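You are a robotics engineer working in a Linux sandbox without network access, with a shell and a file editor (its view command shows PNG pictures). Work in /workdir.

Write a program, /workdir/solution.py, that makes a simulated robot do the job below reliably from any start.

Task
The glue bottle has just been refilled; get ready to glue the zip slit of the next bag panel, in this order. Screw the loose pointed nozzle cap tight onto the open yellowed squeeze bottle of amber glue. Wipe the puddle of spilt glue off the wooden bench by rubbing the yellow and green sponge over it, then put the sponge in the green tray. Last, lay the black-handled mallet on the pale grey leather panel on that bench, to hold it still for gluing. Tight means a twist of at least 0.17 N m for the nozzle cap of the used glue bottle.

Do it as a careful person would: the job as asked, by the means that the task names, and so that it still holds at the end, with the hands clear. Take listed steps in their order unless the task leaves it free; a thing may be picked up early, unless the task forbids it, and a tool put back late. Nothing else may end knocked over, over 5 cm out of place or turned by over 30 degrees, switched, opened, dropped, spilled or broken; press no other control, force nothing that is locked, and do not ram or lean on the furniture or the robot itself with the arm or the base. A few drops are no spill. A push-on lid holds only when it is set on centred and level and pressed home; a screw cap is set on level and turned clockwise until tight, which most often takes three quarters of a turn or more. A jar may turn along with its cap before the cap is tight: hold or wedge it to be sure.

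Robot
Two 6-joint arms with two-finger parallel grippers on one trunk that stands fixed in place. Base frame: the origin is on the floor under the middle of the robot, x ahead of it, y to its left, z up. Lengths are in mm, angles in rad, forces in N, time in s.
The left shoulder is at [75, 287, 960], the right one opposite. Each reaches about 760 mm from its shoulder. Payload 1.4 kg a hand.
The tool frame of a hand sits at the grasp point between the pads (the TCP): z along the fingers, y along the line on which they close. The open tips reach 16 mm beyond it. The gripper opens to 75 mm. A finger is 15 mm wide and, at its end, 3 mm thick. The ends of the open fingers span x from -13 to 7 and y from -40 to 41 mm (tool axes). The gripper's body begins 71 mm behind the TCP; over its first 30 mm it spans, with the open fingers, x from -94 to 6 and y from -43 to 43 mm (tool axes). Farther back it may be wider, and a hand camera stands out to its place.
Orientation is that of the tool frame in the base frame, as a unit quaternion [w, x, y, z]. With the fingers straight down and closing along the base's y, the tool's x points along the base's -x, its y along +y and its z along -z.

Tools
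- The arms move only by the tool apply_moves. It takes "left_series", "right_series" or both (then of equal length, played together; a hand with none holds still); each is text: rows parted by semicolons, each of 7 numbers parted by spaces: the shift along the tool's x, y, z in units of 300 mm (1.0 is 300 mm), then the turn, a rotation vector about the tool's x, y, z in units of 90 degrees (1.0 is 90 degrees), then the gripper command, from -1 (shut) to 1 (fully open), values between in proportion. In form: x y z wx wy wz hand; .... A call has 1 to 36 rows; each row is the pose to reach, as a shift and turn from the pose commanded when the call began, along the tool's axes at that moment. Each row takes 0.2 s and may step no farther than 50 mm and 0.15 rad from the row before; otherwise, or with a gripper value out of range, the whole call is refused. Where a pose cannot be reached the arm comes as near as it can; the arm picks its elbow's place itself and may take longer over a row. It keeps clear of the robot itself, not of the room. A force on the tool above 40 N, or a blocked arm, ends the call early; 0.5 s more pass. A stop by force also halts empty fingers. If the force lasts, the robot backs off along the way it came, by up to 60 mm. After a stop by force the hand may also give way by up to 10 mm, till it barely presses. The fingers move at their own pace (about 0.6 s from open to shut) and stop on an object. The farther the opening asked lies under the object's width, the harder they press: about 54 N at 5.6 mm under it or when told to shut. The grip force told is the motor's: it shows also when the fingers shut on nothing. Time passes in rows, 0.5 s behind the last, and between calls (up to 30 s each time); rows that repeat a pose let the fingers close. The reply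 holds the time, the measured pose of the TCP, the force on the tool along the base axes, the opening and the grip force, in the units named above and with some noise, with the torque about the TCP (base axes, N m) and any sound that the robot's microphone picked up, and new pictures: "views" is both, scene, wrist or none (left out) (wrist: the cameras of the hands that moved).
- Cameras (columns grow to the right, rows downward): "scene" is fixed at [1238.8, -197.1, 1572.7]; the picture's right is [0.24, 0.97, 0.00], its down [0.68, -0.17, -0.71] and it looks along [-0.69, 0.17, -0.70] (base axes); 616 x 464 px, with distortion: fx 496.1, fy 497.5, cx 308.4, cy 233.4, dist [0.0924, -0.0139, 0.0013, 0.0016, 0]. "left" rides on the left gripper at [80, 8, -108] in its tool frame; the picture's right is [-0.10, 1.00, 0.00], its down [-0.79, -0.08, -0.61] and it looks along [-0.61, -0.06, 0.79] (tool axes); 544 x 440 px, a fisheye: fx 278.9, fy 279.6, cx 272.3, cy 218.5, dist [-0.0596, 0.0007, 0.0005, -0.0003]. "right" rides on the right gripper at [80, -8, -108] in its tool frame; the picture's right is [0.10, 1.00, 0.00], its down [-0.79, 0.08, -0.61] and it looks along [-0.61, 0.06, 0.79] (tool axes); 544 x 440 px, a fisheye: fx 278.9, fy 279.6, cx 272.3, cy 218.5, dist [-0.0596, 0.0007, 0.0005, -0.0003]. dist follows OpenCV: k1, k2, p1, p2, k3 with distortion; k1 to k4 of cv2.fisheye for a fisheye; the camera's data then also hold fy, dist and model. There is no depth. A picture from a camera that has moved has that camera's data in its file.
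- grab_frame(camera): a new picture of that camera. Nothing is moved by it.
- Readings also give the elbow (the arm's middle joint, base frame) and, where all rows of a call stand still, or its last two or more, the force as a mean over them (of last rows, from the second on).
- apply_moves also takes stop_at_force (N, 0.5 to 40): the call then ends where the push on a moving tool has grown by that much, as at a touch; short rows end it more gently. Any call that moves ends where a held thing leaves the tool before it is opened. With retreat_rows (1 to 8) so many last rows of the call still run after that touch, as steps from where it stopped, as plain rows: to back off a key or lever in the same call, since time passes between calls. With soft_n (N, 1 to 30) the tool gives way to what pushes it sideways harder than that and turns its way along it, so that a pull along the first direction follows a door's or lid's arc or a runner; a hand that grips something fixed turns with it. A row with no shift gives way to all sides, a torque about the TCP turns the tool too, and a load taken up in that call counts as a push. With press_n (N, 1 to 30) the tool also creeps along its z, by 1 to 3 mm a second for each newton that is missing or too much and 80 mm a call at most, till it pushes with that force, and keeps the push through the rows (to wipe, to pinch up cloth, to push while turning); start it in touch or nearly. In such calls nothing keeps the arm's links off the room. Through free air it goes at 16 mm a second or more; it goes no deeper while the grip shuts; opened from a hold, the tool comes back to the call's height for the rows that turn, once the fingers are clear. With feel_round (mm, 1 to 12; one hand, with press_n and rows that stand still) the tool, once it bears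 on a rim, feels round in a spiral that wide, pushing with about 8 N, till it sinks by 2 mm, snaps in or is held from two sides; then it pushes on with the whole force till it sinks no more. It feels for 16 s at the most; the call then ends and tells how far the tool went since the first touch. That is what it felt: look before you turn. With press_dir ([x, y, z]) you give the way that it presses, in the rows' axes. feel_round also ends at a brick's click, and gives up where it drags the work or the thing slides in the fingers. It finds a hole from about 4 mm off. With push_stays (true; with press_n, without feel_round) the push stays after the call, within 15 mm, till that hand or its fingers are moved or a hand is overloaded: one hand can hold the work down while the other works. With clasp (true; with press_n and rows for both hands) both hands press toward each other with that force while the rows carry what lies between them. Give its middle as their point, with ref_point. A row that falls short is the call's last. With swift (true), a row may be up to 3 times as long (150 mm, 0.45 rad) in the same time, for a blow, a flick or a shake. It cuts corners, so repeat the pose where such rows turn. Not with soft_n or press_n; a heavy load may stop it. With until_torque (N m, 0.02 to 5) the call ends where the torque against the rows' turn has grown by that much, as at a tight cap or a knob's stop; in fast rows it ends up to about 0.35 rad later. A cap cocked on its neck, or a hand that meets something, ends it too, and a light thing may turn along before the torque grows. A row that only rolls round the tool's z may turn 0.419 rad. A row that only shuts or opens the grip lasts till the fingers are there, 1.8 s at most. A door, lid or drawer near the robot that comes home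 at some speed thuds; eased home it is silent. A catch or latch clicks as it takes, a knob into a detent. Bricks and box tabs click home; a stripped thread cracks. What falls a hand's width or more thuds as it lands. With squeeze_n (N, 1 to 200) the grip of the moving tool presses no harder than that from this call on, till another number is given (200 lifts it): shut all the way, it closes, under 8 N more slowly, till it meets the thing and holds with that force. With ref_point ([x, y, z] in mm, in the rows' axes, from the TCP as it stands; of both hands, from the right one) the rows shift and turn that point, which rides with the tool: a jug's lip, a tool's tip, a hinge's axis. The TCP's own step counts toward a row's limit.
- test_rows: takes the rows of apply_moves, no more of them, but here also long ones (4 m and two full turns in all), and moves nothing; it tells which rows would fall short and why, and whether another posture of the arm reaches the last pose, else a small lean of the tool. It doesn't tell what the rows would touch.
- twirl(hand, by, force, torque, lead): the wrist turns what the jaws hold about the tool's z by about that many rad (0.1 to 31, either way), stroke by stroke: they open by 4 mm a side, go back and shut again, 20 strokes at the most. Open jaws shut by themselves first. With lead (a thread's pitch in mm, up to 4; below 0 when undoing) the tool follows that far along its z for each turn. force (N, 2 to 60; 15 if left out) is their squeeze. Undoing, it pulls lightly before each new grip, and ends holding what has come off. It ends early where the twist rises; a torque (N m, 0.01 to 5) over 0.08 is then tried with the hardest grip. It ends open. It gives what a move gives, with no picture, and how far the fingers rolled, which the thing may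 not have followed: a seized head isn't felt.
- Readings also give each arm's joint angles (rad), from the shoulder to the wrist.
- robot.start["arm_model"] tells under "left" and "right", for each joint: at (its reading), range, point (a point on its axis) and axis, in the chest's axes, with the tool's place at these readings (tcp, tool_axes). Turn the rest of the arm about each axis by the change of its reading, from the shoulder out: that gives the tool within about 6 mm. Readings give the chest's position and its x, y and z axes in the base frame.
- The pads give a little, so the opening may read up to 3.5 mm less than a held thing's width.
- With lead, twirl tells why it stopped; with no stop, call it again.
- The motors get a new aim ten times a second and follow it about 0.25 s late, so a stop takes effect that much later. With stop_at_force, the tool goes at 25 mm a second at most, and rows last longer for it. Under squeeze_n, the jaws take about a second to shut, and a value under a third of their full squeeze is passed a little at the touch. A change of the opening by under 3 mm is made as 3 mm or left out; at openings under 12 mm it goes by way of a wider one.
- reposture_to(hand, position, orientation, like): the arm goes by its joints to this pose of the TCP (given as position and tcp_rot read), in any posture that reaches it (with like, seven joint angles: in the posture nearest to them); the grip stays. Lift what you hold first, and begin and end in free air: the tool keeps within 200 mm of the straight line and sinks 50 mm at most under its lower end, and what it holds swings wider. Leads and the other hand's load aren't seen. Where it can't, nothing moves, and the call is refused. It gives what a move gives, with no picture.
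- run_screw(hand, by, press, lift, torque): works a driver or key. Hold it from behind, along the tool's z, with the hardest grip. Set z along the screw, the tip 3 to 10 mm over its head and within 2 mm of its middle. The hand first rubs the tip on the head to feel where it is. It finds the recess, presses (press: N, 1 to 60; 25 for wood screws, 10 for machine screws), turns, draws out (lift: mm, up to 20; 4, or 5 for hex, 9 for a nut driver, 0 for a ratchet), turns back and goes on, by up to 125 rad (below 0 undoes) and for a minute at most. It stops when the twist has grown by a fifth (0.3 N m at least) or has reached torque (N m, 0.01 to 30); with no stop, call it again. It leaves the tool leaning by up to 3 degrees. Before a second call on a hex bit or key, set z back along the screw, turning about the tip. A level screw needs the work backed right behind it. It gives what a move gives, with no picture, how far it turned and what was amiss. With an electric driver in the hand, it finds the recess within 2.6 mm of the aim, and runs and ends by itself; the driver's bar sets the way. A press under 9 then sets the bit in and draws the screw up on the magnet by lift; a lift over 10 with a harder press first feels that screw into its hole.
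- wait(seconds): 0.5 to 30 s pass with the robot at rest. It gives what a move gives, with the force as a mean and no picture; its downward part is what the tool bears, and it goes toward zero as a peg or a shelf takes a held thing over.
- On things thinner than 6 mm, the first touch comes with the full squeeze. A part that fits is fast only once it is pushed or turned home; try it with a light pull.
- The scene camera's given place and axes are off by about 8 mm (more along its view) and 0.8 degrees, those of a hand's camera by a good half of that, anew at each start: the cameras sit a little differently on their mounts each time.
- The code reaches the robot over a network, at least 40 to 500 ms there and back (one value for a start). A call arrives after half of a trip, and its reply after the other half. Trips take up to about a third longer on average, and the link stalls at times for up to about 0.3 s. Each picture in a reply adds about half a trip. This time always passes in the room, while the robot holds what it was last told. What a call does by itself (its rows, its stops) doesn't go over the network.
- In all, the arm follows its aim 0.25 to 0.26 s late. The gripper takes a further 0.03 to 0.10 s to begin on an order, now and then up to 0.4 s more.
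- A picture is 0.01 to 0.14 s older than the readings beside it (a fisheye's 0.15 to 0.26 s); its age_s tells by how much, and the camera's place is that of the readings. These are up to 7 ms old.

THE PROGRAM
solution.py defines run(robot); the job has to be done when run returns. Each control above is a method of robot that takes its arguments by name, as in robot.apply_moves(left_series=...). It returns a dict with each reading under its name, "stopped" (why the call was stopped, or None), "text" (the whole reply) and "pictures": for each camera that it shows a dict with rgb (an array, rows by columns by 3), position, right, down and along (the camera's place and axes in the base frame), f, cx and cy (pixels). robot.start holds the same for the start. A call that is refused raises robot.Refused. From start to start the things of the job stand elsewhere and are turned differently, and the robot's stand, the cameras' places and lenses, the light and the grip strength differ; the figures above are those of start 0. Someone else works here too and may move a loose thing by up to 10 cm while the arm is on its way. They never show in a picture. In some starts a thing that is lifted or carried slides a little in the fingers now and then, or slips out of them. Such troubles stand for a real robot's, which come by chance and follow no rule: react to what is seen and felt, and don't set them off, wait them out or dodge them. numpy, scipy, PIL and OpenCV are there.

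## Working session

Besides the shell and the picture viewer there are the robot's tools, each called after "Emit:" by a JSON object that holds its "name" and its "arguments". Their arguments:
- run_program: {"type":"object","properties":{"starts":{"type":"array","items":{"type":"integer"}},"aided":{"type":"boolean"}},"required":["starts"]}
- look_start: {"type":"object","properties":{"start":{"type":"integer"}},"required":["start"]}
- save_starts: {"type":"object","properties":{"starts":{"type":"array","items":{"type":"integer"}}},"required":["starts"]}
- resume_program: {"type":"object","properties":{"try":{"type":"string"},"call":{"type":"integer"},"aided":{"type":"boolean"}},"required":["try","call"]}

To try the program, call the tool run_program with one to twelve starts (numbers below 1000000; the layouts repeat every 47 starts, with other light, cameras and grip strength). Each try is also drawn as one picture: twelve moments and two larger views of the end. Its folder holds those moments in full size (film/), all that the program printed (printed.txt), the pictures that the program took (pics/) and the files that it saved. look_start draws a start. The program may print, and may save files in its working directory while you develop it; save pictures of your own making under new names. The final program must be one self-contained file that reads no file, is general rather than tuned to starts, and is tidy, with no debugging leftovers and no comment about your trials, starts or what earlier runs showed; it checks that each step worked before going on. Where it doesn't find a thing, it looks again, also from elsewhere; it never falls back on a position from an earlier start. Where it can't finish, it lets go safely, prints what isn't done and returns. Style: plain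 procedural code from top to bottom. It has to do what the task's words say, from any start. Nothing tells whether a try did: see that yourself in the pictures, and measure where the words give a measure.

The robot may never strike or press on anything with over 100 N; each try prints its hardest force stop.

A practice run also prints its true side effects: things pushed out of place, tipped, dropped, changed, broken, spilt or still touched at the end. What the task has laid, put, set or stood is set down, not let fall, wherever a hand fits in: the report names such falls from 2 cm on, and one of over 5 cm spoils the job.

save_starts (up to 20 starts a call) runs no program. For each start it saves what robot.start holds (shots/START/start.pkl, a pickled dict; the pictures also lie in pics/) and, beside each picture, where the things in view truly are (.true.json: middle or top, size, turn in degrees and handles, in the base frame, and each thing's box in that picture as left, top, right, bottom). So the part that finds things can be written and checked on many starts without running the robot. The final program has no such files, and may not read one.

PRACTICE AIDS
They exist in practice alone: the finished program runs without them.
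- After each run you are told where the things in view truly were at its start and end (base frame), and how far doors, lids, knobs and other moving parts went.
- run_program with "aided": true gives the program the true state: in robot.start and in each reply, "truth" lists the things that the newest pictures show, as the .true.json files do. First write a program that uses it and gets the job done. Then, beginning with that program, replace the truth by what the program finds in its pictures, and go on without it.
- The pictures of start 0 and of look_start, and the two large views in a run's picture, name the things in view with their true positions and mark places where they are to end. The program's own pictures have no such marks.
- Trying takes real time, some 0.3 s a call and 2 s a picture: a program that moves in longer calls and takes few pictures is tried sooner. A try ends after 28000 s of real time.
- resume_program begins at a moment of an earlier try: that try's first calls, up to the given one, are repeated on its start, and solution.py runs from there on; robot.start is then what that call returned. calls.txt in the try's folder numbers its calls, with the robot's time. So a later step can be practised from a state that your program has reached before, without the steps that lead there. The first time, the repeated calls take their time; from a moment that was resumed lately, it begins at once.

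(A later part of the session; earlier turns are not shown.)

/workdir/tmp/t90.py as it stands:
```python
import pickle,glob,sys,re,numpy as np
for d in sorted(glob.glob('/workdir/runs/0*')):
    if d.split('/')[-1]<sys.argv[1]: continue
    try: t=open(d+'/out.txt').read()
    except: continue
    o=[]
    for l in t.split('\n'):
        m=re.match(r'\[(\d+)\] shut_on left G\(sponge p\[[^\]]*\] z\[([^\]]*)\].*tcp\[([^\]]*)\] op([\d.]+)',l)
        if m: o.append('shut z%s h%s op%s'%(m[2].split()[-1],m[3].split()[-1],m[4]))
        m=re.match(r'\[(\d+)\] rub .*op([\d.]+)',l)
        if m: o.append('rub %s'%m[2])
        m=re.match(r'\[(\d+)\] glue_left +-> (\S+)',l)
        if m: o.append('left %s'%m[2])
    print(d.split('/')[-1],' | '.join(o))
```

Emit:
{"name": "run_program", "arguments": {"starts": [318,319,343,340,315,299]}}

```text
start 318: the program ran to its end; ended at 522 s after 288 calls; force stops 0; side effects: none; picture: runs/044_start318/film.png
truly, at the start (base frame, mm): used glue bottle middle [352.0, -87.0, 819.0], turned -24.0 degrees; sponge middle [335.0, 219.0, 776.0]; tray for finished tags top [528.0, 428.0, 763.0], turned 35.0 degrees; two-faced mallet middle [566.0, -254.0, 772.0], turned 94.0 degrees; top panel of the left pile middle [600.0, 64.0, 763.0], its own corners [[561.0, 179.0, 764.0], [499.0, -3.0, 762.0], [624.0, -46.0, 763.0], [686.0, 136.0, 762.0]], 100% lying open; nozzle cap of the used glue bottle middle [390.0, -260.0, 793.0], turned -90.0 degrees; tray for finished tags middle [528.0, 428.0, 772.0], turned 35.0 degrees
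truly, at the end (base frame, mm): used glue bottle middle [354.0, -88.0, 819.0], turned -28.0 degrees; sponge middle [528.0, 425.0, 780.0]; tray for finished tags top [528.0, 428.0, 763.0], turned 35.0 degrees; two-faced mallet middle [589.0, 93.0, 773.0], turned 161.0 degrees; top panel of the left pile middle [600.0, 64.0, 761.0], its own corners [[561.0, 179.0, 761.0], [499.0, -2.0, 761.0], [624.0, -46.0, 761.0], [686.0, 136.0, 761.0]], 100% lying open; tray for finished tags middle [528.0, 428.0, 772.0], turned 35.0 degrees; glue brush middle [435.0, -676.0, 765.0], turned -87.0 degrees; nozzle cap of the used glue bottle middle [354.0, -88.0, 898.0], turned -141.0 degrees; lid of the glue pot middle [460.0, -750.0, 818.0], turned -90.0 degrees; blunt bone folder middle [720.0, -529.0, 763.0], turned -78.0 degrees; nozzle cap of the new glue bottle middle [600.0, -750.0, 898.0], turned -70.0 degrees; glue pot middle [460.0, -750.0, 791.0], turned -90.0 degrees; crepe rubber block middle [640.0, -670.0, 769.0], turned -70.0 degrees; pencil middle [680.0, 460.0, 764.0], turned -80.0 degrees; new glue bottle middle [600.0, -750.0, 819.0], turned -70.0 degrees; pad of work tickets middle [730.0, 285.0, 763.0], turned -84.0 degrees
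Done: cap tight, spill wiped, sponge in the tray, mallet on the panel.

start 319: the program ran to its end; ended at 550 s after 335 calls; force stops 0; side effects: none; picture: runs/044_start319/film.png
truly, at the start (base frame, mm): used glue bottle middle [489.0, -105.0, 819.0], turned -179.0 degrees; sponge middle [421.0, 145.0, 776.0]; tray for finished tags top [470.0, 381.0, 763.0], turned 100.0 degrees; two-faced mallet middle [533.0, -339.0, 772.0], turned -4.0 degrees; top panel of the left pile middle [650.0, 14.0, 763.0], its own corners [[611.0, 128.0, 764.0], [549.0, -53.0, 762.0], [674.0, -96.0, 763.0], [736.0, 86.0, 762.0]], 100% lying open; nozzle cap of the used glue bottle middle [440.0, -310.0, 793.0], turned -90.0 degrees; tray for finished tags middle [470.0, 381.0, 772.0], turned 100.0 degrees
truly, at the end (base frame, mm): used glue bottle middle [487.0, -107.0, 819.0], turned 176.0 degrees; sponge middle [468.0, 378.0, 780.0]; tray for finished tags top [470.0, 381.0, 763.0], turned 100.0 degrees; two-faced mallet middle [617.0, -22.0, 773.0], turned -18.0 degrees; top panel of the left pile middle [650.0, 14.0, 761.0], its own corners [[611.0, 129.0, 762.0], [549.0, -53.0, 761.0], [674.0, -96.0, 761.0], [736.0, 86.0, 761.0]], 100% lying open; tray for finished tags middle [470.0, 381.0, 772.0], turned 100.0 degrees; nozzle cap of the used glue bottle middle [487.0, -107.0, 898.0], turned -164.0 degrees; glue brush middle [485.0, -726.0, 765.0], turned -87.0 degrees; lid of the glue pot middle [510.0, -800.0, 818.0], turned -90.0 degrees; pencil middle [730.0, 410.0, 764.0], turned -80.0 degrees; glue pot middle [510.0, -800.0, 791.0], turned -90.0 degrees; nozzle cap of the new glue bottle middle [650.0, -800.0, 898.0], turned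 -70.0 degrees
Done: cap tight, spill wiped, sponge in the tray, mallet on the panel.

start 343: the program ran to its end; ended at 618 s after 322 calls; force stops 0; side effects: none; picture: runs/044_start343/film.png
truly, at the start (base frame, mm): used glue bottle middle [456.0, -46.0, 819.0], turned 175.0 degrees; sponge middle [418.0, 196.0, 776.0]; tray for finished tags top [575.0, 428.0, 763.0], turned 50.0 degrees; two-faced mallet middle [618.0, -212.0, 772.0], turned -129.0 degrees; top panel of the left pile middle [650.0, 64.0, 763.0], its own corners [[611.0, 179.0, 764.0], [549.0, -3.0, 762.0], [674.0, -46.0, 763.0], [736.0, 136.0, 762.0]], 100% lying open; nozzle cap of the used glue bottle middle [440.0, -260.0, 793.0], turned -90.0 degrees
truly, at the end (base frame, mm): used glue bottle middle [453.0, -48.0, 819.0], turned 172.0 degrees; sponge middle [574.0, 427.0, 780.0]; tray for finished tags top [575.0, 428.0, 763.0], turned 49.0 degrees; two-faced mallet middle [639.0, 103.0, 773.0], turned 160.0 degrees; top panel of the left pile middle [651.0, 63.0, 761.0], its own corners [[611.0, 178.0, 761.0], [550.0, -4.0, 761.0], [675.0, -46.0, 761.0], [736.0, 136.0, 761.0]], 100% lying open; tray for finished tags middle [575.0, 428.0, 772.0], turned 49.0 degrees; glue brush middle [485.0, -676.0, 765.0], turned -87.0 degrees; lid of the glue pot middle [510.0, -750.0, 818.0], turned -90.0 degrees; glue pot middle [510.0, -750.0, 791.0], turned -90.0 degrees; nozzle cap of the used glue bottle middle [453.0, -48.0, 898.0], turned -160.0 degrees; nozzle cap of the new glue bottle middle [650.0, -750.0, 898.0], turned -70.0 degrees; crepe rubber block middle [690.0, -670.0, 769.0], turned -70.0 degrees; blunt bone folder middle [770.0,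 -529.0, 763.0], turned -78.0 degrees; pencil middle [730.0, 460.0, 764.0], turned -80.0 degrees; new glue bottle middle [650.0, -750.0, 819.0], turned -70.0 degrees
truly, parts that move: drying fan speed dial turns from 0 (shut) to 120 (open) degrees: 0 at the start, 0 to 0 on the way, 0 at the end
A trace of glue, about 172 square mm, could not be wiped up.
the fingers met something on the way down to the mallet; trying again
Done: cap tight, spill wiped, sponge in the tray, mallet on the panel.

start 340: the program ran to its end; ended at 623 s after 358 calls; force stops 0; side effects: none; picture: runs/044_start340/film.png
truly, at the start (base frame, mm): used glue bottle middle [456.0, -107.0, 819.0], turned 125.0 degrees; sponge middle [479.0, 150.0, 776.0]; tray for finished tags top [554.0, 404.0, 763.0], turned -173.0 degrees; two-faced mallet middle [602.0, -378.0, 772.0], turned 30.0 degrees; top panel of the left pile middle [650.0, 14.0, 763.0], its own corners [[611.0, 128.0, 764.0], [549.0, -53.0, 762.0], [674.0, -96.0, 763.0], [736.0, 86.0, 762.0]], 100% lying open; nozzle cap of the used glue bottle middle [440.0, -310.0, 793.0], turned -90.0 degrees; glue brush middle [485.0, -726.0, 765.0], turned -87.0 degrees; lid of the glue pot middle [510.0, -800.0, 818.0], turned -90.0 degrees
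truly, at the end (base frame, mm): used glue bottle middle [455.0, -106.0, 819.0], turned 123.0 degrees; sponge middle [550.0, 401.0, 780.0]; tray for finished tags top [554.0, 404.0, 763.0], turned -173.0 degrees; two-faced mallet middle [642.0, 49.0, 773.0], turned 161.0 degrees; top panel of the left pile middle [652.0, 15.0, 761.0], its own corners [[613.0, 130.0, 761.0], [550.0, -52.0, 761.0], [676.0, -95.0, 761.0], [738.0, 86.0, 761.0]], 100% lying open; tray for finished tags middle [554.0, 404.0, 772.0], turned -173.0 degrees; glue brush middle [485.0, -726.0, 765.0], turned -87.0 degrees; nozzle cap of the used glue bottle middle [455.0, -106.0, 898.0], turned -158.0 degrees; pencil middle [730.0, 410.0, 764.0], turned -80.0 degrees; lid of the glue pot middle [510.0, -800.0, 818.0], turned -90.0 degrees; glue pot middle [510.0, -800.0, 791.0], turned -90.0 degrees
truly, parts that move: drying fan speed dial turns from 0 (shut) to 120 (open) degrees: 0 at the start, 0 to 0 on the way, 0 at the end; drying fan vanes turns from 0 (shut) to 180 (open) degrees: 0 at the start, 0 to 0 on the way, 0 at the end
Done: cap tight, spill wiped, sponge in the tray, mallet on the panel.

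start 315: the program ran to its end; ended at 544 s after 274 calls; force stops 0; side effects: none; picture: runs/044_start315/film.png
truly, at the start (base frame, mm): used glue bottle middle [395.0, -95.0, 819.0], turned 97.0 degrees; sponge middle [490.0, 174.0, 776.0]; tray for finished tags top [520.0, 402.0, 763.0], turned 29.0 degrees; two-faced mallet middle [615.0, -320.0, 772.0], turned -5.0 degrees; top panel of the left pile middle [650.0, 14.0, 763.0], its own corners [[611.0, 128.0, 764.0], [549.0, -53.0, 762.0], [674.0, -96.0, 763.0], [736.0, 86.0, 762.0]], 100% lying open; nozzle cap of the used glue bottle middle [440.0, -310.0, 793.0], turned -90.0 degrees
truly, at the end (base frame, mm): used glue bottle middle [392.0, -97.0, 819.0], turned 97.0 degrees; sponge middle [518.0, 399.0, 780.0]; tray for finished tags top [520.0, 402.0, 763.0], turned 29.0 degrees; two-faced mallet middle [605.0, -15.0, 773.0], turned -28.0 degrees; top panel of the left pile middle [651.0, 18.0, 761.0], its own corners [[615.0, 134.0, 762.0], [548.0, -45.0, 761.0], [672.0, -92.0, 761.0], [739.0, 88.0, 761.0]], 100% lying open; tray for finished tags middle [520.0, 402.0, 772.0], turned 29.0 degrees; nozzle cap of the used glue bottle middle [392.0, -97.0, 898.0], turned -136.0 degrees; glue brush middle [485.0, -726.0, 765.0], turned -87.0 degrees; lid of the glue pot middle [510.0, -800.0, 818.0], turned -90.0 degrees; pencil middle [730.0, 410.0, 764.0], turned -80.0 degrees; glue pot middle [510.0, -800.0, 791.0], turned -90.0 degrees
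Done: cap tight, spill wiped, sponge in the tray, mallet on the panel.

start 299: the program ran to its end; ended at 507 s after 281 calls; force stops 0; side effects: none; picture: runs/044_start299/film.png
truly, at the start (base frame, mm): used glue bottle middle [431.0, -133.0, 819.0], turned -123.0 degrees; sponge middle [416.0, 247.0, 776.0]; tray for finished tags top [534.0, 437.0, 763.0], turned 16.0 degrees; two-faced mallet middle [613.0, -198.0, 772.0], turned 160.0 degrees; top panel of the left pile middle [600.0, 64.0, 763.0], its own corners [[561.0, 179.0, 764.0], [499.0, -3.0, 762.0], [624.0, -46.0, 763.0], [686.0, 136.0, 762.0]], 100% lying open; nozzle cap of the used glue bottle middle [390.0, -260.0, 793.0], turned -90.0 degrees; glue brush middle [435.0, -676.0, 765.0], turned -87.0 degrees; lid of the glue pot middle [460.0, -750.0, 818.0], turned -90.0 degrees; glue pot middle [460.0, -750.0, 791.0], turned -90.0 degrees; tray for finished tags middle [534.0, 437.0, 772.0], turned 16.0 degrees; steel star stamp middle [430.0, -819.0, 767.0], turned -90.0 degrees
truly, at the end (base frame, mm): used glue bottle middle [430.0, -135.0, 819.0], turned -125.0 degrees; sponge middle [530.0, 434.0, 780.0]; tray for finished tags top [534.0, 437.0, 763.0], turned 16.0 degrees; two-faced mallet middle [593.0, 96.0, 773.0], turned 161.0 degrees; top panel of the left pile middle [601.0, 65.0, 761.0], its own corners [[562.0, 180.0, 761.0], [500.0, -2.0, 761.0], [625.0, -45.0, 761.0], [687.0, 137.0, 761.0]], 100% lying open; tray for finished tags middle [534.0, 437.0, 772.0], turned 16.0 degrees; nozzle cap of the used glue bottle middle [430.0, -135.0, 898.0], turned -154.0 degrees; glue brush middle [435.0, -676.0, 765.0], turned -87.0 degrees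; lid of the glue pot middle [460.0, -750.0, 818.0], turned -90.0 degrees; glue pot middle [460.0, -750.0, 791.0], turned -90.0 degrees; nozzle cap of the new glue bottle middle [600.0, -750.0, 898.0], turned -70.0 degrees; pencil middle [680.0, 460.0, 764.0], turned -80.0 degrees; blunt bone folder middle [720.0, -529.0, 763.0], turned -78.0 degrees; crepe rubber block middle [640.0, -670.0, 769.0], turned -70.0 degrees; new glue bottle middle [600.0, -750.0, 819.0], turned -70.0 degrees; pad of work tickets middle [730.0, 285.0, 763.0], turned -84.0 degrees
truly, parts that move: drying fan speed dial turns from 0 (shut) to 120 (open) degrees: 0 at the start, 0 to 0 on the way, 0 at the end
Done: cap tight, spill wiped, sponge in the tray, mallet on the panel.
```

```bash
cd /workdir; ls; ls runs | tail -12; python tmp/t85.py 044; python tmp/t90.py 044; wc -l src/*.py
```

```text
__pycache__
build.sh
old
pics
runs
shots
solution.py
src
start0
tmp
039_start318
040_start318
041_start318
042_start318
043_start317
043_start318
044_start299
044_start315
044_start318
044_start319
044_start340
044_start343
044_start299 turns 0.51 lean ['0'] tips 112 111 110 111 111 111
044_start315 turns 0.52 lean ['-11'] tips 111 110 111 111 110 110 111 110
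044_start318 turns 0.51 lean ['-22'] tips 109 112 108 109 112 110 110
044_start319 turns 1.52 lean ['0'] tips 111 112 110 110 111 112 111 111 114 110 112 110 112 111 112 111 111 111
044_start340 turns 1.53 lean ['-22'] tips 108 108 108 108 108 108 108 108 108 108 109 108 107 107 107 108 107 108
044_start343 turns 0.55 lean ['0'] tips 110 110 110 111 111 111 111 111 109 110 109
044_start299 left arr1987 | shut z-0.94 h29.4 op34.0 | rub 32.7 | left arr144 | rub 32.7 | left []
044_start315 left arr2027 | shut z-0.94 h26.3 op35.4 | rub 32.3 | left []
044_start318 left arr2078 | shut z-0.94 h30.3 op32.9 | rub 30.2 | left arr111 | rub 30.2 | left []
044_start319 left arr2156 | shut z-0.94 h29.8 op34.3 | rub 31.3 | left []
044_start340 left arr1972 | shut z-0.88 h30. op33.8 | rub 32.4 | left arr75 | rub 32.4 | left []
044_start343 left arr1859 | shut z-0.88 h28.3 op33.4 | rub 31.9 | left arr43
   311 src/a_core.py
    96 src/b_body.py
   130 src/c_move.py
   150 src/d_look.py
    30 src/dev.py
    68 src/devrun.py
   341 src/e_find.py
    22 src/exp.py
    47 src/exp_cap.py
    23 src/exp_head.py
    62 src/exp_twist.py
   307 src/f_plan.py
   506 src/g_steps.py
    33 src/hook1.py
    25 src/hook2.py
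    24 src/hook3.py
  2175 total
```

```bash
cd /workdir; cat src/a_core.py src/b_body.py src/c_move.py
```

```text
"""Cap the glue bottle, wipe up the spilt glue, and weight the leather panel with the mallet.

The arms' readings are some degrees off, so every picture is first located against the grain of
the bench top. All places below are in that bench map's frame (mm, close to the base frame).
"""
import contextlib
import copy
import functools
import heapq
import itertools
from types import SimpleNamespace

import cv2
import numpy as np
from scipy.optimize import least_squares, minimize
from scipy.spatial.distance import cdist
from scipy.spatial.transform import Rotation

cv2.setNumThreads(1)

BENCH = 760.0                      # height of the bench top
UP = np.array([0.0, 0.0, 1.0])
FINGERS_DOWN = np.diag([-1.0, 1.0, -1.0])
JOINTS = [0, 1, 3, 4, 5, 6]        # the six real joints among the seven that are read
MIDDLE = np.array([0, 0.7, 1.3, 0.7, np.pi / 2, 0])    # their angles with the arm and hand straight ahead
OPEN_TIPS = np.array([[7.0, -39.3, 16.0], [7.0, 39.3, 16.0]])   # tool frame, corners facing the camera

CELL = 1.5                         # mm per cell of the bench map
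MAP_X, MAP_Y = np.arange(230, 1020, CELL), np.arange(-780, 680, CELL)
MAP_XY = np.stack(np.meshgrid(MAP_X, MAP_Y, indexing="ij"), -1).astype(np.float32)

world = SimpleNamespace(robot=None, read={}, arms={}, scene=None, grain=None, weight=None, things={},
                        puddle=None, glue=None, tried=[], screwed=0.0)


class Trouble(Exception):
    """A step cannot be finished."""


# ---------------------------------------------------------------- geometry and cameras

def turn(vector):
    return Rotation.from_rotvec(vector).as_matrix()


def rotvec(R):
    return Rotation.from_matrix(R).as_rotvec()


def about_up(angle):
    return np.array([[np.cos(angle), -np.sin(angle), 0], [np.sin(angle), np.cos(angle), 0], [0, 0, 1]])


def unit(v):
    return np.asarray(v, float) / (np.linalg.norm(v, axis=-1, keepdims=True) + 1e-12)


def heading(angle):
    return np.array([np.cos(angle), np.sin(angle)])


def direction(v):
    return np.arctan2(v[1], v[0])


def wrapped(angle, period=2 * np.pi):
    return (angle + period / 2) % period - period / 2


def spin(xy, angle):
    return np.asarray(xy)[..., :2] @ np.array([[np.cos(angle), np.sin(angle)], [-np.sin(angle), np.cos(angle)]])


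def at(xy, height):
    """The point(s) at that height over the bench."""
    xy = np.asarray(xy)[..., :2]
    return np.concatenate([xy, np.full(xy.shape[:-1] + (1,), BENCH + height, np.float32)], -1)


def hand_axes(yaw, lean=0.0, toward=None):
    """Fingers down with the hand's body toward yaw, then tips swung out by lean toward a heading."""
    toward = yaw if toward is None else toward
    return turn(lean * np.array([np.sin(toward), -np.cos(toward), 0])) @ about_up(yaw) @ FINGERS_DOWN


def to_pixels(view, X):
    """Pixels of points given in the camera's own axes."""
    d = view.dist
    if view.fisheye:
        r = np.hypot(X[..., 0], X[..., 1]) + 1e-6
        t = np.arctan2(r, X[..., 2])
        s = t * t
        k = t * (1 + s * (d[0] + s * (d[1] + s * (d[2] + s * d[3])))) / r
        x, y = X[..., 0] * k, X[..., 1] * k
    else:
        z = np.maximum(X[..., 2], 1.0)
        a, b = np.clip(X[..., 0] / z, -1.5, 1.5), np.clip(X[..., 1] / z, -1.5, 1.5)
        s = np.minimum(a * a + b * b, 1.5)
        k = 1 + s * (d[0] + s * (d[1] + s * d[4]))
        x = a * k + 2 * d[2] * a * b + d[3] * (s + 2 * a * a)
        y = b * k + d[2] * (s + 2 * b * b) + 2 * d[3] * a * b
    return np.stack([view.fx * x + view.cx, view.fy * y + view.cy], -1)


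def project(view, X):
    X = np.asarray(X, np.float32)
    return to_pixels(view, (X - view.p.astype(np.float32)) @ view.R.astype(np.float32))


def sample(image, uv, outside=0.0):
    """The image's values at these pixels, interpolated."""
    flat = np.asarray(uv, np.float32).reshape(-1, 2)
    grid = np.resize(flat, (len(flat) // 1024 + 1, 1024, 2))
    out = cv2.remap(image, grid, None, cv2.INTER_LINEAR, borderMode=cv2.BORDER_CONSTANT, borderValue=(outside,) * 4)
    return out.reshape((-1,) + image.shape[2:])[:len(flat)].reshape(uv.shape[:-1] + image.shape[2:])


def on_bench(rays, p, R):
    """Where rays (camera axes) from a camera at p, R meet the bench top."""
    v = rays @ R.T
    return p[:2] + v[:, :2] * ((BENCH - p[2]) / np.minimum(v[:, 2], -0.02))[:, None]


def rays_to(view, xy):
    return unit((at(xy, 0) - view.p) @ view.R)


def nudged(p, R, x):
    """A pose shifted by x[:3] and turned by x[3:], given as mm at a radius of 200 mm."""
    return p + x[:3], turn(x[3:] / 200) @ R


def pose_gap(p, R, p0, R0):
    return np.r_[p - p0, 200 * rotvec(R @ R0.T)]


def make_view(picture, name):
    """A picture with its lens, its pose as told, and its colours relative to the bench's."""
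    u, _, vt = np.linalg.svd(np.array([picture["right"], picture["down"], picture["along"]], float).T)
    view = SimpleNamespace(name=name, rgb=picture["rgb"], p=np.array(picture["position"], float), R=u @ vt,
                           fx=picture["f"], fy=picture.get("fy", picture["f"]), cx=picture["cx"], cy=picture["cy"],
                           dist=[float(d) for d in picture.get("dist", [0] * 5)],
                           fisheye=picture.get("model") == "fisheye", located=False)
    soft = np.log(cv2.GaussianBlur(view.rgb.astype(np.float32), (0, 0), 0.8) + 6)
    red, yellow, light = soft[..., 0] - soft[..., 1], soft[..., 1] - soft[..., 2], soft[..., 1]
    tan = (red > 0.03) & (red < 0.38) & (yellow > 0.2) & (yellow < 0.75) & (soft[..., 0] > np.log(120))
    if tan.sum() < 500:
        tan = light > np.median(light)
    view.red, view.yellow, view.light = (c - np.median(c[tan]) for c in (red, yellow, light))
    view.wood = (np.abs(view.red) < 0.07) & (np.abs(view.yellow) < 0.1) & (view.light > -0.5)
    return view


# ---------------------------------------------------------------- locating a camera by the bench's grain

def grain_of(view):
    """The bench's grain as this view shows it from above, and how finely it shows each cell."""
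    X = at(MAP_XY, 0)
    uv = project(view, X)
    far2 = ((X - view.p.astype(np.float32)) ** 2).sum(-1)
    pixel = far2 / (view.fx * float(view.p[2] - BENCH))
    wood = cv2.erode(view.wood.astype(np.uint8), np.ones((5, 5), np.uint8)).astype(np.float32)
    seen = ((sample(wood, uv) > 0.9) & (pixel < 6)).astype(np.float32)
    grey = np.log(view.rgb.astype(np.float32).mean(2) + 4)
    grey = sample(cv2.GaussianBlur(grey, (0, 0), 0.6), uv) * seen
    fine, broad = (cv2.GaussianBlur(grey, (0, 0), s) / (cv2.GaussianBlur(seen, (0, 0), s) + 1e-6) for s in (0.9, 4))
    grain = (fine - broad) * seen
    spread = 1.48 * np.median(np.abs(grain[seen > 0])) if seen.any() else 1.0
    grain = np.clip(grain / (spread + 1e-6), -3, 3)
    seen *= cv2.dilate(cv2.GaussianBlur(np.abs(grain), (0, 0), 1.5), np.ones((5, 5), np.uint8)) < 1.9   # no shadow rims
    return grain * seen, seen / (2 + pixel ** 2)


def match_grain(a, seen_a, b, seen_b, reach, stride=18):
    """Places in map a, and the places within reach cells of them where map b shows the same grain."""
    half = 15
    w = half + reach
    cover = [cv2.blur((s > 0).astype(np.float32), (2 * half + 1,) * 2) for s in (seen_a, seen_b)]
    pairs = []
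    for i, j in itertools.product(range(w, a.shape[0] - w, stride), range(w, a.shape[1] - w, stride)):
        if cover[0][i, j] < 0.65 or cover[1][i, j] < 0.55:
            continue
        s = cv2.matchTemplate(b[i - w:i + w + 1, j - w:j + w + 1], a[i - half:i + half + 1, j - half:j + half + 1],
                              cv2.TM_CCORR_NORMED)
        m, n = np.unravel_index(s.argmax(), s.shape)
        if s[m, n] > 0.28 and min(m, n) > 0 and max(m, n) < 2 * reach:
            peak = [0.5 * (lo - hi) / (lo - 2 * s[m, n] + hi - 1e-9)
                    for lo, hi in ((s[m - 1, n], s[m + 1, n]), (s[m, n - 1], s[m, n + 1]))]
            pairs.append([MAP_XY[i, j], MAP_XY[i, j] + CELL * (np.array([m, n]) + peak - reach)])
    pairs = np.array(pairs, float).reshape(-1, 2, 2)
    return pairs[:, 0], pairs[:, 1]


def fit_to_map(view, reach):
    """Move the view's pose till its grain lies on the map's. Tells whether that succeeded."""
    for k, cells in enumerate((reach, 5, 3)):
        here, there = match_grain(*grain_of(view), world.grain, world.weight, cells, 18 if k == 0 else 13)
        if len(here) < 10:
            return False
        if k == 0:
            _, agree = cv2.findHomography(here, there, cv2.RANSAC, 2.5, maxIters=4000)
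            if agree is None or agree.sum() < max(9, 0.2 * len(here)):
                return False
            here, there = here[agree.ravel() > 0], there[agree.ravel() > 0]
        rays = rays_to(view, here)
        fit = least_squares(lambda x: np.r_[(on_bench(rays, *nudged(view.p, view.R, x)) - there).ravel(), 0.02 * x],
                            np.zeros(6), loss="soft_l1" if k == 0 else "cauchy", f_scale=0.7)
        view.p, view.R = nudged(view.p, view.R, fit.x)
    view.support = int((np.linalg.norm(fit.fun[:-6].reshape(-1, 2), axis=1) < 1.3).sum())
    return view.support >= max(16, 0.4 * len(here))


def locate(view, widely=False):
    """Find the view's true pose from the one it has; widely, also from guesses some degrees away."""
    p, R = view.p, view.R
    guesses = sorted(itertools.product((0, -1, 1), repeat=3), key=np.linalg.norm) if widely else [(0, 0, 0)]
    for guess in guesses:
        view.p, view.R = p, turn(np.radians([3.5, 3.5, 5]) * guess) @ R
        if fit_to_map(view, 26 if widely else 14):
            view.located = True
            return True
    view.p, view.R = p, R
    return False


def add_to_map(view):
    grain, weight = grain_of(view)
    total = world.weight + weight
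    world.grain = (world.grain * world.weight + grain * weight) / (total + 1e-9)
    world.weight = total


# ---------------------------------------------------------------- the arms' kinematics

def make_arm(name, start):
    model = start["arm_model"][name]
    C, c = np.array(start["chest axes"]).T, np.array(start["chest position"])
    u, _, vt = np.linalg.svd(C @ np.array(model["tool_axes"]).T)
    arm = SimpleNamespace(name=name, zero=np.array(model["at"])[JOINTS], limits=np.array(model["range"])[JOINTS],
                          points=np.array(model["point"])[JOINTS] @ C.T + c,
                          axes=unit(np.array(model["axis"])[JOINTS] @ C.T), tcp=C @ model["tcp"] + c, tool=u @ vt,
                          bias=np.zeros(6), grip=1.0, load=None, burden=0.0, adrift=False)
    p, arm.middle_axes, points, axes = chain(arm, MIDDLE)
    wrist = points[5] + axes[5] * ((points[4] - points[5]) @ axes[5])
    arm.wrist = (wrist - p) @ arm.middle_axes
    arm.senses = np.sign(np.r_[axes[0, 2], axes[1:4, 1], axes[4] @ arm.middle_axes[:, 0], axes[5] @ arm.middle_axes[:, 2]])
    arm.links = np.diff([x - points[0, 0] - 1j * z for x, _, z in (*points[1:4], wrist)], prepend=0)   # in the arm's plane
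    arm.aim, arm.aimed, arm.trail = read_pose(arm), read_joints(arm), np.zeros(6)
    view = make_view(start["pictures"][name], name)
    arm.lens_p, arm.lens_R = arm.aim[1].T @ (view.p - arm.aim[0]), arm.aim[1].T @ view.R
    return arm


def chain(arm, q):
    """The tool's place and axes at these joint angles, and each joint's point and axis."""
    R, t, points, axes = np.eye(3), np.zeros(3), [], []
    for step, point, axis in zip(turn(arm.axes * (q - arm.zero)[:, None]), arm.points, arm.axes):
        points.append(R @ point + t)
        axes.append(R @ axis)
        t, R = t + R @ (point - step @ point), R @ step
    return R @ arm.tcp + t, R @ arm.tool, np.array(points), np.array(axes)


def bearing(arm, p):
    return direction(p[:2] - arm.points[0, :2])


def joints_for(arm, p, R, margin=0.06):
    """True joint angles for a pose, elbow up and clear of the limits, or None."""
    wrist = p + R @ arm.wrist
    yaw = bearing(arm, wrist)
    M = arm.middle_axes.T @ about_up(-yaw) @ R
    pitch, swing, roll = np.arctan2(M[0, 2], M[2, 2]), np.arcsin(np.clip(-M[1, 2], -1, 1)), np.arctan2(M[1, 0], M[1, 1])
    shoulder, upper, fore, last = arm.links
    span = np.linalg.norm((wrist - arm.points[0])[:2]) - 1j * wrist[2] - shoulder - last * np.exp(1j * pitch)
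    cosine = (abs(span) ** 2 - abs(upper) ** 2 - abs(fore) ** 2) / (2 * abs(upper * fore))
    if abs(cosine) > 1:
        return None
    elbow = np.arccos(cosine) - np.angle(fore / upper)
    lift = np.angle(span / (upper + fore * np.exp(1j * elbow)))
    q = MIDDLE + arm.senses * [yaw, lift, elbow, wrapped(pitch - lift - elbow), swing, roll]
    inside = (q > arm.limits[:, 0] + arm.bias + margin) & (q < arm.limits[:, 1] + arm.bias - margin)
    return q if inside.all() and q[2] > 0.38 else None


def read_joints(arm):
    return np.array(world.read[arm.name + "_joint angles"])[JOINTS]


def true_joints(arm):
    return read_joints(arm) + arm.bias


def read_pose(arm):
    w, x, y, z = world.read[arm.name + "_tcp_rot"]
    return np.array(world.read[arm.name + "_position"]), Rotation.from_quat([x, y, z, w]).as_matrix()


def tool_pose(arm):
    """Where the tool truly is: the reading, corrected by the joints' known bias."""
    q = read_joints(arm)
    p, R = chain(arm, q + arm.bias)[:2]
    return read_pose(arm)[0] + p - chain(arm, q)[0], R


def camera_pose(arm, p, R):
    return p + R @ arm.lens_p, R @ arm.lens_R


def opening(arm):
    return world.read[arm.name + "_opening"]


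# ---------------------------------------------------------------- the robot's body and what stands in its way

# Each thing as upright blocks in its own frame: x, y, half length, half width, corner radius, height.
BLOCKS = {"bottle": [(0, 0, 32, 32, 32, 90), (0, 0, 24, 24, 24, 98), (0, 0, 16, 16, 16, 121)],
          "cap": [(0, 0, 16, 16, 16, 15), (0, 0, 5, 5, 5, 67)],
          "tray": [(0, 0, 91, 91, 8, 25)],
          "panel": [(0, 0, 107, 72, 14, 5)],
          "sponge": [(0, 0, 46, 31, 8, 32)],
          "mallet": [(-109, 0, 15.5, 42.5, 6, 32), (-52, 0, 43, 6.5, 0, 22), (57, 0, 68, 11.5, 8, 28)]}


def outside(xy, blocks):
    """Distance of points from each block's footprint, below 0 inside it."""
    blocks = np.asarray(blocks, float)
    d = np.abs(xy[..., None, :] - blocks[:, :2]) - blocks[:, 2:4] + blocks[:, 4:5]
    return np.linalg.norm(np.maximum(d, 0), axis=-1) + np.minimum(d.max(-1), 0) - blocks[:, 4]


@functools.cache
def bare_hand(side, width):
    balls = [(x, y, -80, 21, 0) for x in (-77, -55, -33, -11) for y in (-26, 0, 26)]
    balls += [(-44, 0, -105, 32, 0), (-44, 0, -135, 34, 0), (84, side * 8, -115, 17, 0)]
    balls += [(x, side * 8, -114, 8, 0) for x in (5, 20, 35, 50, 65)]
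    for finger in (-1, 1):
        balls += [(x, finger * (width / 2 + 10), -51, 11, 0) for x in range(-82, 0, 16)]
        for z in (14, 9, 2, -7, -19, -33):
            r, back = 1.5 + (16 - z) * 0.147, 13 + (16 - z) * 0.55
            balls += [(x, finger * (width / 2 + r), z, r, 1) for x in np.linspace(r - back, 8 - r, 4)]
    return np.array(balls, float)


def hand_balls(arm, width, grasp=None):
    """Balls (x, y, z, radius; tool frame) round the hand at this opening and round what it holds in this grasp.

    A fifth number is 1 for the parts that are meant to touch things: the fingers and the load.
    """
    balls = [bare_hand(1 if arm.name == "left" else -1, round(width))]
    for x, y, length, across, _, height in BLOCKS[grasp.name] if grasp else []:
        r = min(length, across, height / 2)
        spots = (np.linspace(r - half, half - r, int(1.4 * half / r)) for half in (length, across))
        balls += [(*([x + u, y + v, height - r] - grasp.p) @ grasp.R, r, 1) for u, v in itertools.product(*spots)]
    return np.vstack(balls)


def own_balls(arm):
    return hand_balls(arm, opening(arm), arm.load)


def body_balls(arm, q, hand):
    """The hand's balls and more round the arm, in the base frame, at these true joint angles."""
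    p, R, points, axes = chain(arm, q)
    wrist = points[5] - 35 * R[:, 2]
    elbow = points[2] + 35 * np.cross(unit(points[3] - points[2]), axes[2])
    links = [np.linspace([*wrist, 36, 0], [*wrist + 1.7 * (points[4] - wrist), 39, 0], 3),
             np.linspace([*wrist, 36, 0], [*points[3], 40, 0], 3)[1:],
             np.linspace([*points[3], 40, 0], [*elbow, 48, 0], 7)[1:],
             np.linspace([*points[2], 50, 0], [*points[1], 44, 0], 6)[1:]]
    return np.vstack([np.c_[hand[:, :3] @ R.T + p, hand[:, 3:]]] + links)


def other_arm(arm):
    return world.arms["left" if arm.name == "right" else "right"]


def other_balls(arm):
    other = other_arm(arm)
    return body_balls(other, true_joints(other), own_balls(other))


def gap_between(a, b):
    return (cdist(a[:, :3], b[:, :3]) - a[:, 3:4] - b[:, 3]).min()


def gap_to(balls, thing):
    beside = outside(spin(balls[:, :2] - thing.xy, -thing.yaw), BLOCKS[thing.name])
    above = balls[:, 2:3] - BENCH - thing.base - np.array(BLOCKS[thing.name])[:, 5]
    return (np.hypot(beside.clip(0), above.clip(0)) + np.maximum(beside, above).clip(None, 0) - balls[:, 3:4]).min()


def clearance(balls, touching=()):
    """Least gap between balls and the bench or the things; fingers and load may meet the ones named."""
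    rigid = balls[balls[:, 4] == 0]
    part = rigid if "bench" in touching else balls
    return min([(part[:, 2] - part[:, 3]).min() - BENCH]
               + [gap_to(rigid if thing.name in touching else balls, thing) for thing in world.things.values()])


def room(arm, poses, hand, touching=()):
    """Least clearance of the arm over these poses; far below 0 if one of them is out of reach."""
    postures = list(itertools.takewhile(lambda q: q is not None, (joints_for(arm, *pose) for pose in poses)))
    if len(postures) < len(poses):
        return -1000.0
    balls = np.vstack([body_balls(arm, q, hand) for q in postures])
    return min(clearance(balls, touching), gap_between(balls, other_balls(arm)))


# ---------------------------------------------------------------- moving

STIFFNESS = np.array([70, 70, 70, 20, 20, 20.0])      # of the joints, N m per rad
DRAG = np.array([2, 11, 5, 3.5, 3.5, 4]) / 1000       # rad by which friction makes each joint trail


def note(reply):
    world.read.update({key: value for key, value in reply.items() if key != "pictures"})
    return reply


def anchor(arm):
    """After a move that ended early the commanded pose is in doubt. Set it anew, if the robot can."""
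    x, y, z, w = Rotation.from_matrix(arm.aim[1]).as_quat()
    with contextlib.suppress(world.robot.Refused):
        note(world.robot.reposture_to(hand=arm.name, position=arm.aim[0].tolist(), orientation=[w, x, y, z],
                                      like=world.read[arm.name + "_joint angles"]))
        arm.adrift = False


def play(arm, poses, **options):
    """Send poses (as the arm reads them) as rows, in as many calls as it takes."""
    for first in range(0, len(poses), 36):
        (p0, R0), part = arm.aim, poses[first:first + 36]
        rows = [np.r_[R0.T @ (p - p0) / 300, rotvec(R0.T @ R) / (np.pi / 2), arm.grip] for p, R in part]
        text = "; ".join(" ".join(f"{v:.5f}" for v in row) for row in rows)
        reply = note(world.robot.apply_moves(**{arm.name + "_series": text}, **options))
        arm.aim, early = part[-1], reply["stopped"] or "out of reach" in reply["text"]
        if early:
            arm.aim, arm.aimed, arm.trail, arm.adrift = read_pose(arm), read_joints(arm), np.zeros(6), True
        if arm.adrift:
            anchor(arm)
        if reply["stopped"] or (early and np.linalg.norm(pose_gap(*arm.aim, *poses[-1])) > 70):
            raise Trouble(f"the {arm.name} arm stopped: {reply['stopped'] or 'it could get no farther'}")


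def set_grip(arm, width, squeeze=200):
    """Open or shut the fingers to a width in mm (0 shuts them on whatever is there)."""
    arm.grip = 2 * width / 75 - 1
    play(arm, [arm.aim] * 4, squeeze_n=squeeze)


def between(start, end, step):
    """Poses along the straight line from one pose to another, without the first."""
    shift, twist = end[0] - start[0], rotvec(end[1] @ start[1].T)
    n = int(max(np.linalg.norm(shift) / step, np.linalg.norm(twist) / min(0.13, step / 150))) + 1
    return [(start[0] + shift * k / n, turn(twist * k / n) @ start[1]) for k in range(1, n + 1)]


def need_joints(arm, p, R):
    q = joints_for(arm, p, R, 0.02)
    if q is None:
        raise Trouble(f"the {arm.name} hand cannot reach {np.round(p)}")
    return q


def give(arm, q, force=(0, 0, 0)):
    """How far beyond q the soft joints have to be aimed to bear the load and to press with a force."""
    p, _, points, axes = chain(arm, q)
    return np.cross(axes, p - points) @ (force + arm.burden * UP) / 1000 / STIFFNESS


def go(arm, aims, step):
    """Aim the joints at these true angles in turn, by straight lines in rows of at most step mm."""
    poses = [arm.aim]
    for q in aims:
        arm.aimed, arm.trail = q - arm.bias, np.clip(arm.trail + q - arm.bias - arm.aimed, -DRAG, DRAG)
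        poses += between(poses[-1], chain(arm, arm.aimed)[:2], step)
    play(arm, poses[1:] + poses[-1:])


def steer(arm, p, R):
    """Step to a pose near by. What friction and load made the arm miss by last time is allowed for."""
    q, now = need_joints(arm, p, R), true_joints(arm)
    missed = arm.aimed - read_joints(arm) - arm.trail - give(arm, now)
    trail = np.where(np.abs(q - now) > 0.0008, np.sign(q - now) * DRAG, arm.trail)
    go(arm, [q + trail + 0.75 * missed + give(arm, q)], 15)


def drive(arm, poses, press=0.0, rub=0.0, step=20):
    """Follow poses while pressing down with so many newtons, and pushing along the way with rub."""
    qs, aims = [true_joints(arm)] + [need_joints(arm, *pose) for pose in poses], []
    for a, b in zip(qs, qs[1:]):
        along = (chain(arm, b)[0] - chain(arm, a)[0]) * [1, 1, 0]
        force = rub * along / max(3.0, np.linalg.norm(along)) - press * UP
        aims.append(b + give(arm, b, force) + DRAG * np.clip((b - a) / 0.002, -1, 1))
    go(arm, aims, step)


def joint_line(arm, a, b, step):
    """Joint angles from a to b, without a, so close that tool and load move about step mm from one to the next."""
    n = int(np.abs(b - a) @ [600, 500, 400, 280, 230, 150] * 0.6 / step) + 1
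    return np.linspace(a, b, n + 1)[1:]


def route(arm, start, goal):
    """The lowest clear way between two postures, as the postures at its corners."""
    hand, others = own_balls(arm), other_balls(arm)

    def gap(q):
        balls = body_balls(arm, q, hand)
        return min(clearance(balls), gap_between(balls, others))

    ends = [(gap(q), chain(arm, q)[0]) for q in (start, goal)]
    ways = []
    for lift in (0, 0.07, 0.14, 0.22, 0.3, 0.4, 0.52, 0.65):
        corners = [q - [0, lift, 0, 0, 0, 0] for q in (start, goal) if lift] + [goal]
        path = np.vstack([joint_line(arm, a, b, 14) for a, b in zip([start] + corners, corners)])
        gaps = np.array([gap(q) for q in path])
        wanted = [min(32, *(g + 0.15 * np.linalg.norm(chain(arm, q)[0] - p) for g, p in ends)) - 4 for q in path]
        if gaps.min() > min(2.0, ends[0][0] - 3):
            ways.append(((gaps - wanted).min(), corners))
            if ways[-1][0] >= 0:
                break
    if not ways:
        raise Trouble(f"the {arm.name} hand finds no clear way to {np.round(ends[1][1])}")
    return max(ways, key=lambda way: way[0])[1]


def travel(arm, p, R):
    """Go to a pose by a way that keeps clear of everything."""
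    start = true_joints(arm)
    corners = route(arm, start, need_joints(arm, p, R))
    aims = []
    for a, b in zip([start] + corners, corners):
        aims += [q + give(arm, q) for q in joint_line(arm, a, b, 22 if arm.load else 34)]
        aims += aims[-1:] * 2
    go(arm, aims, 48)
```

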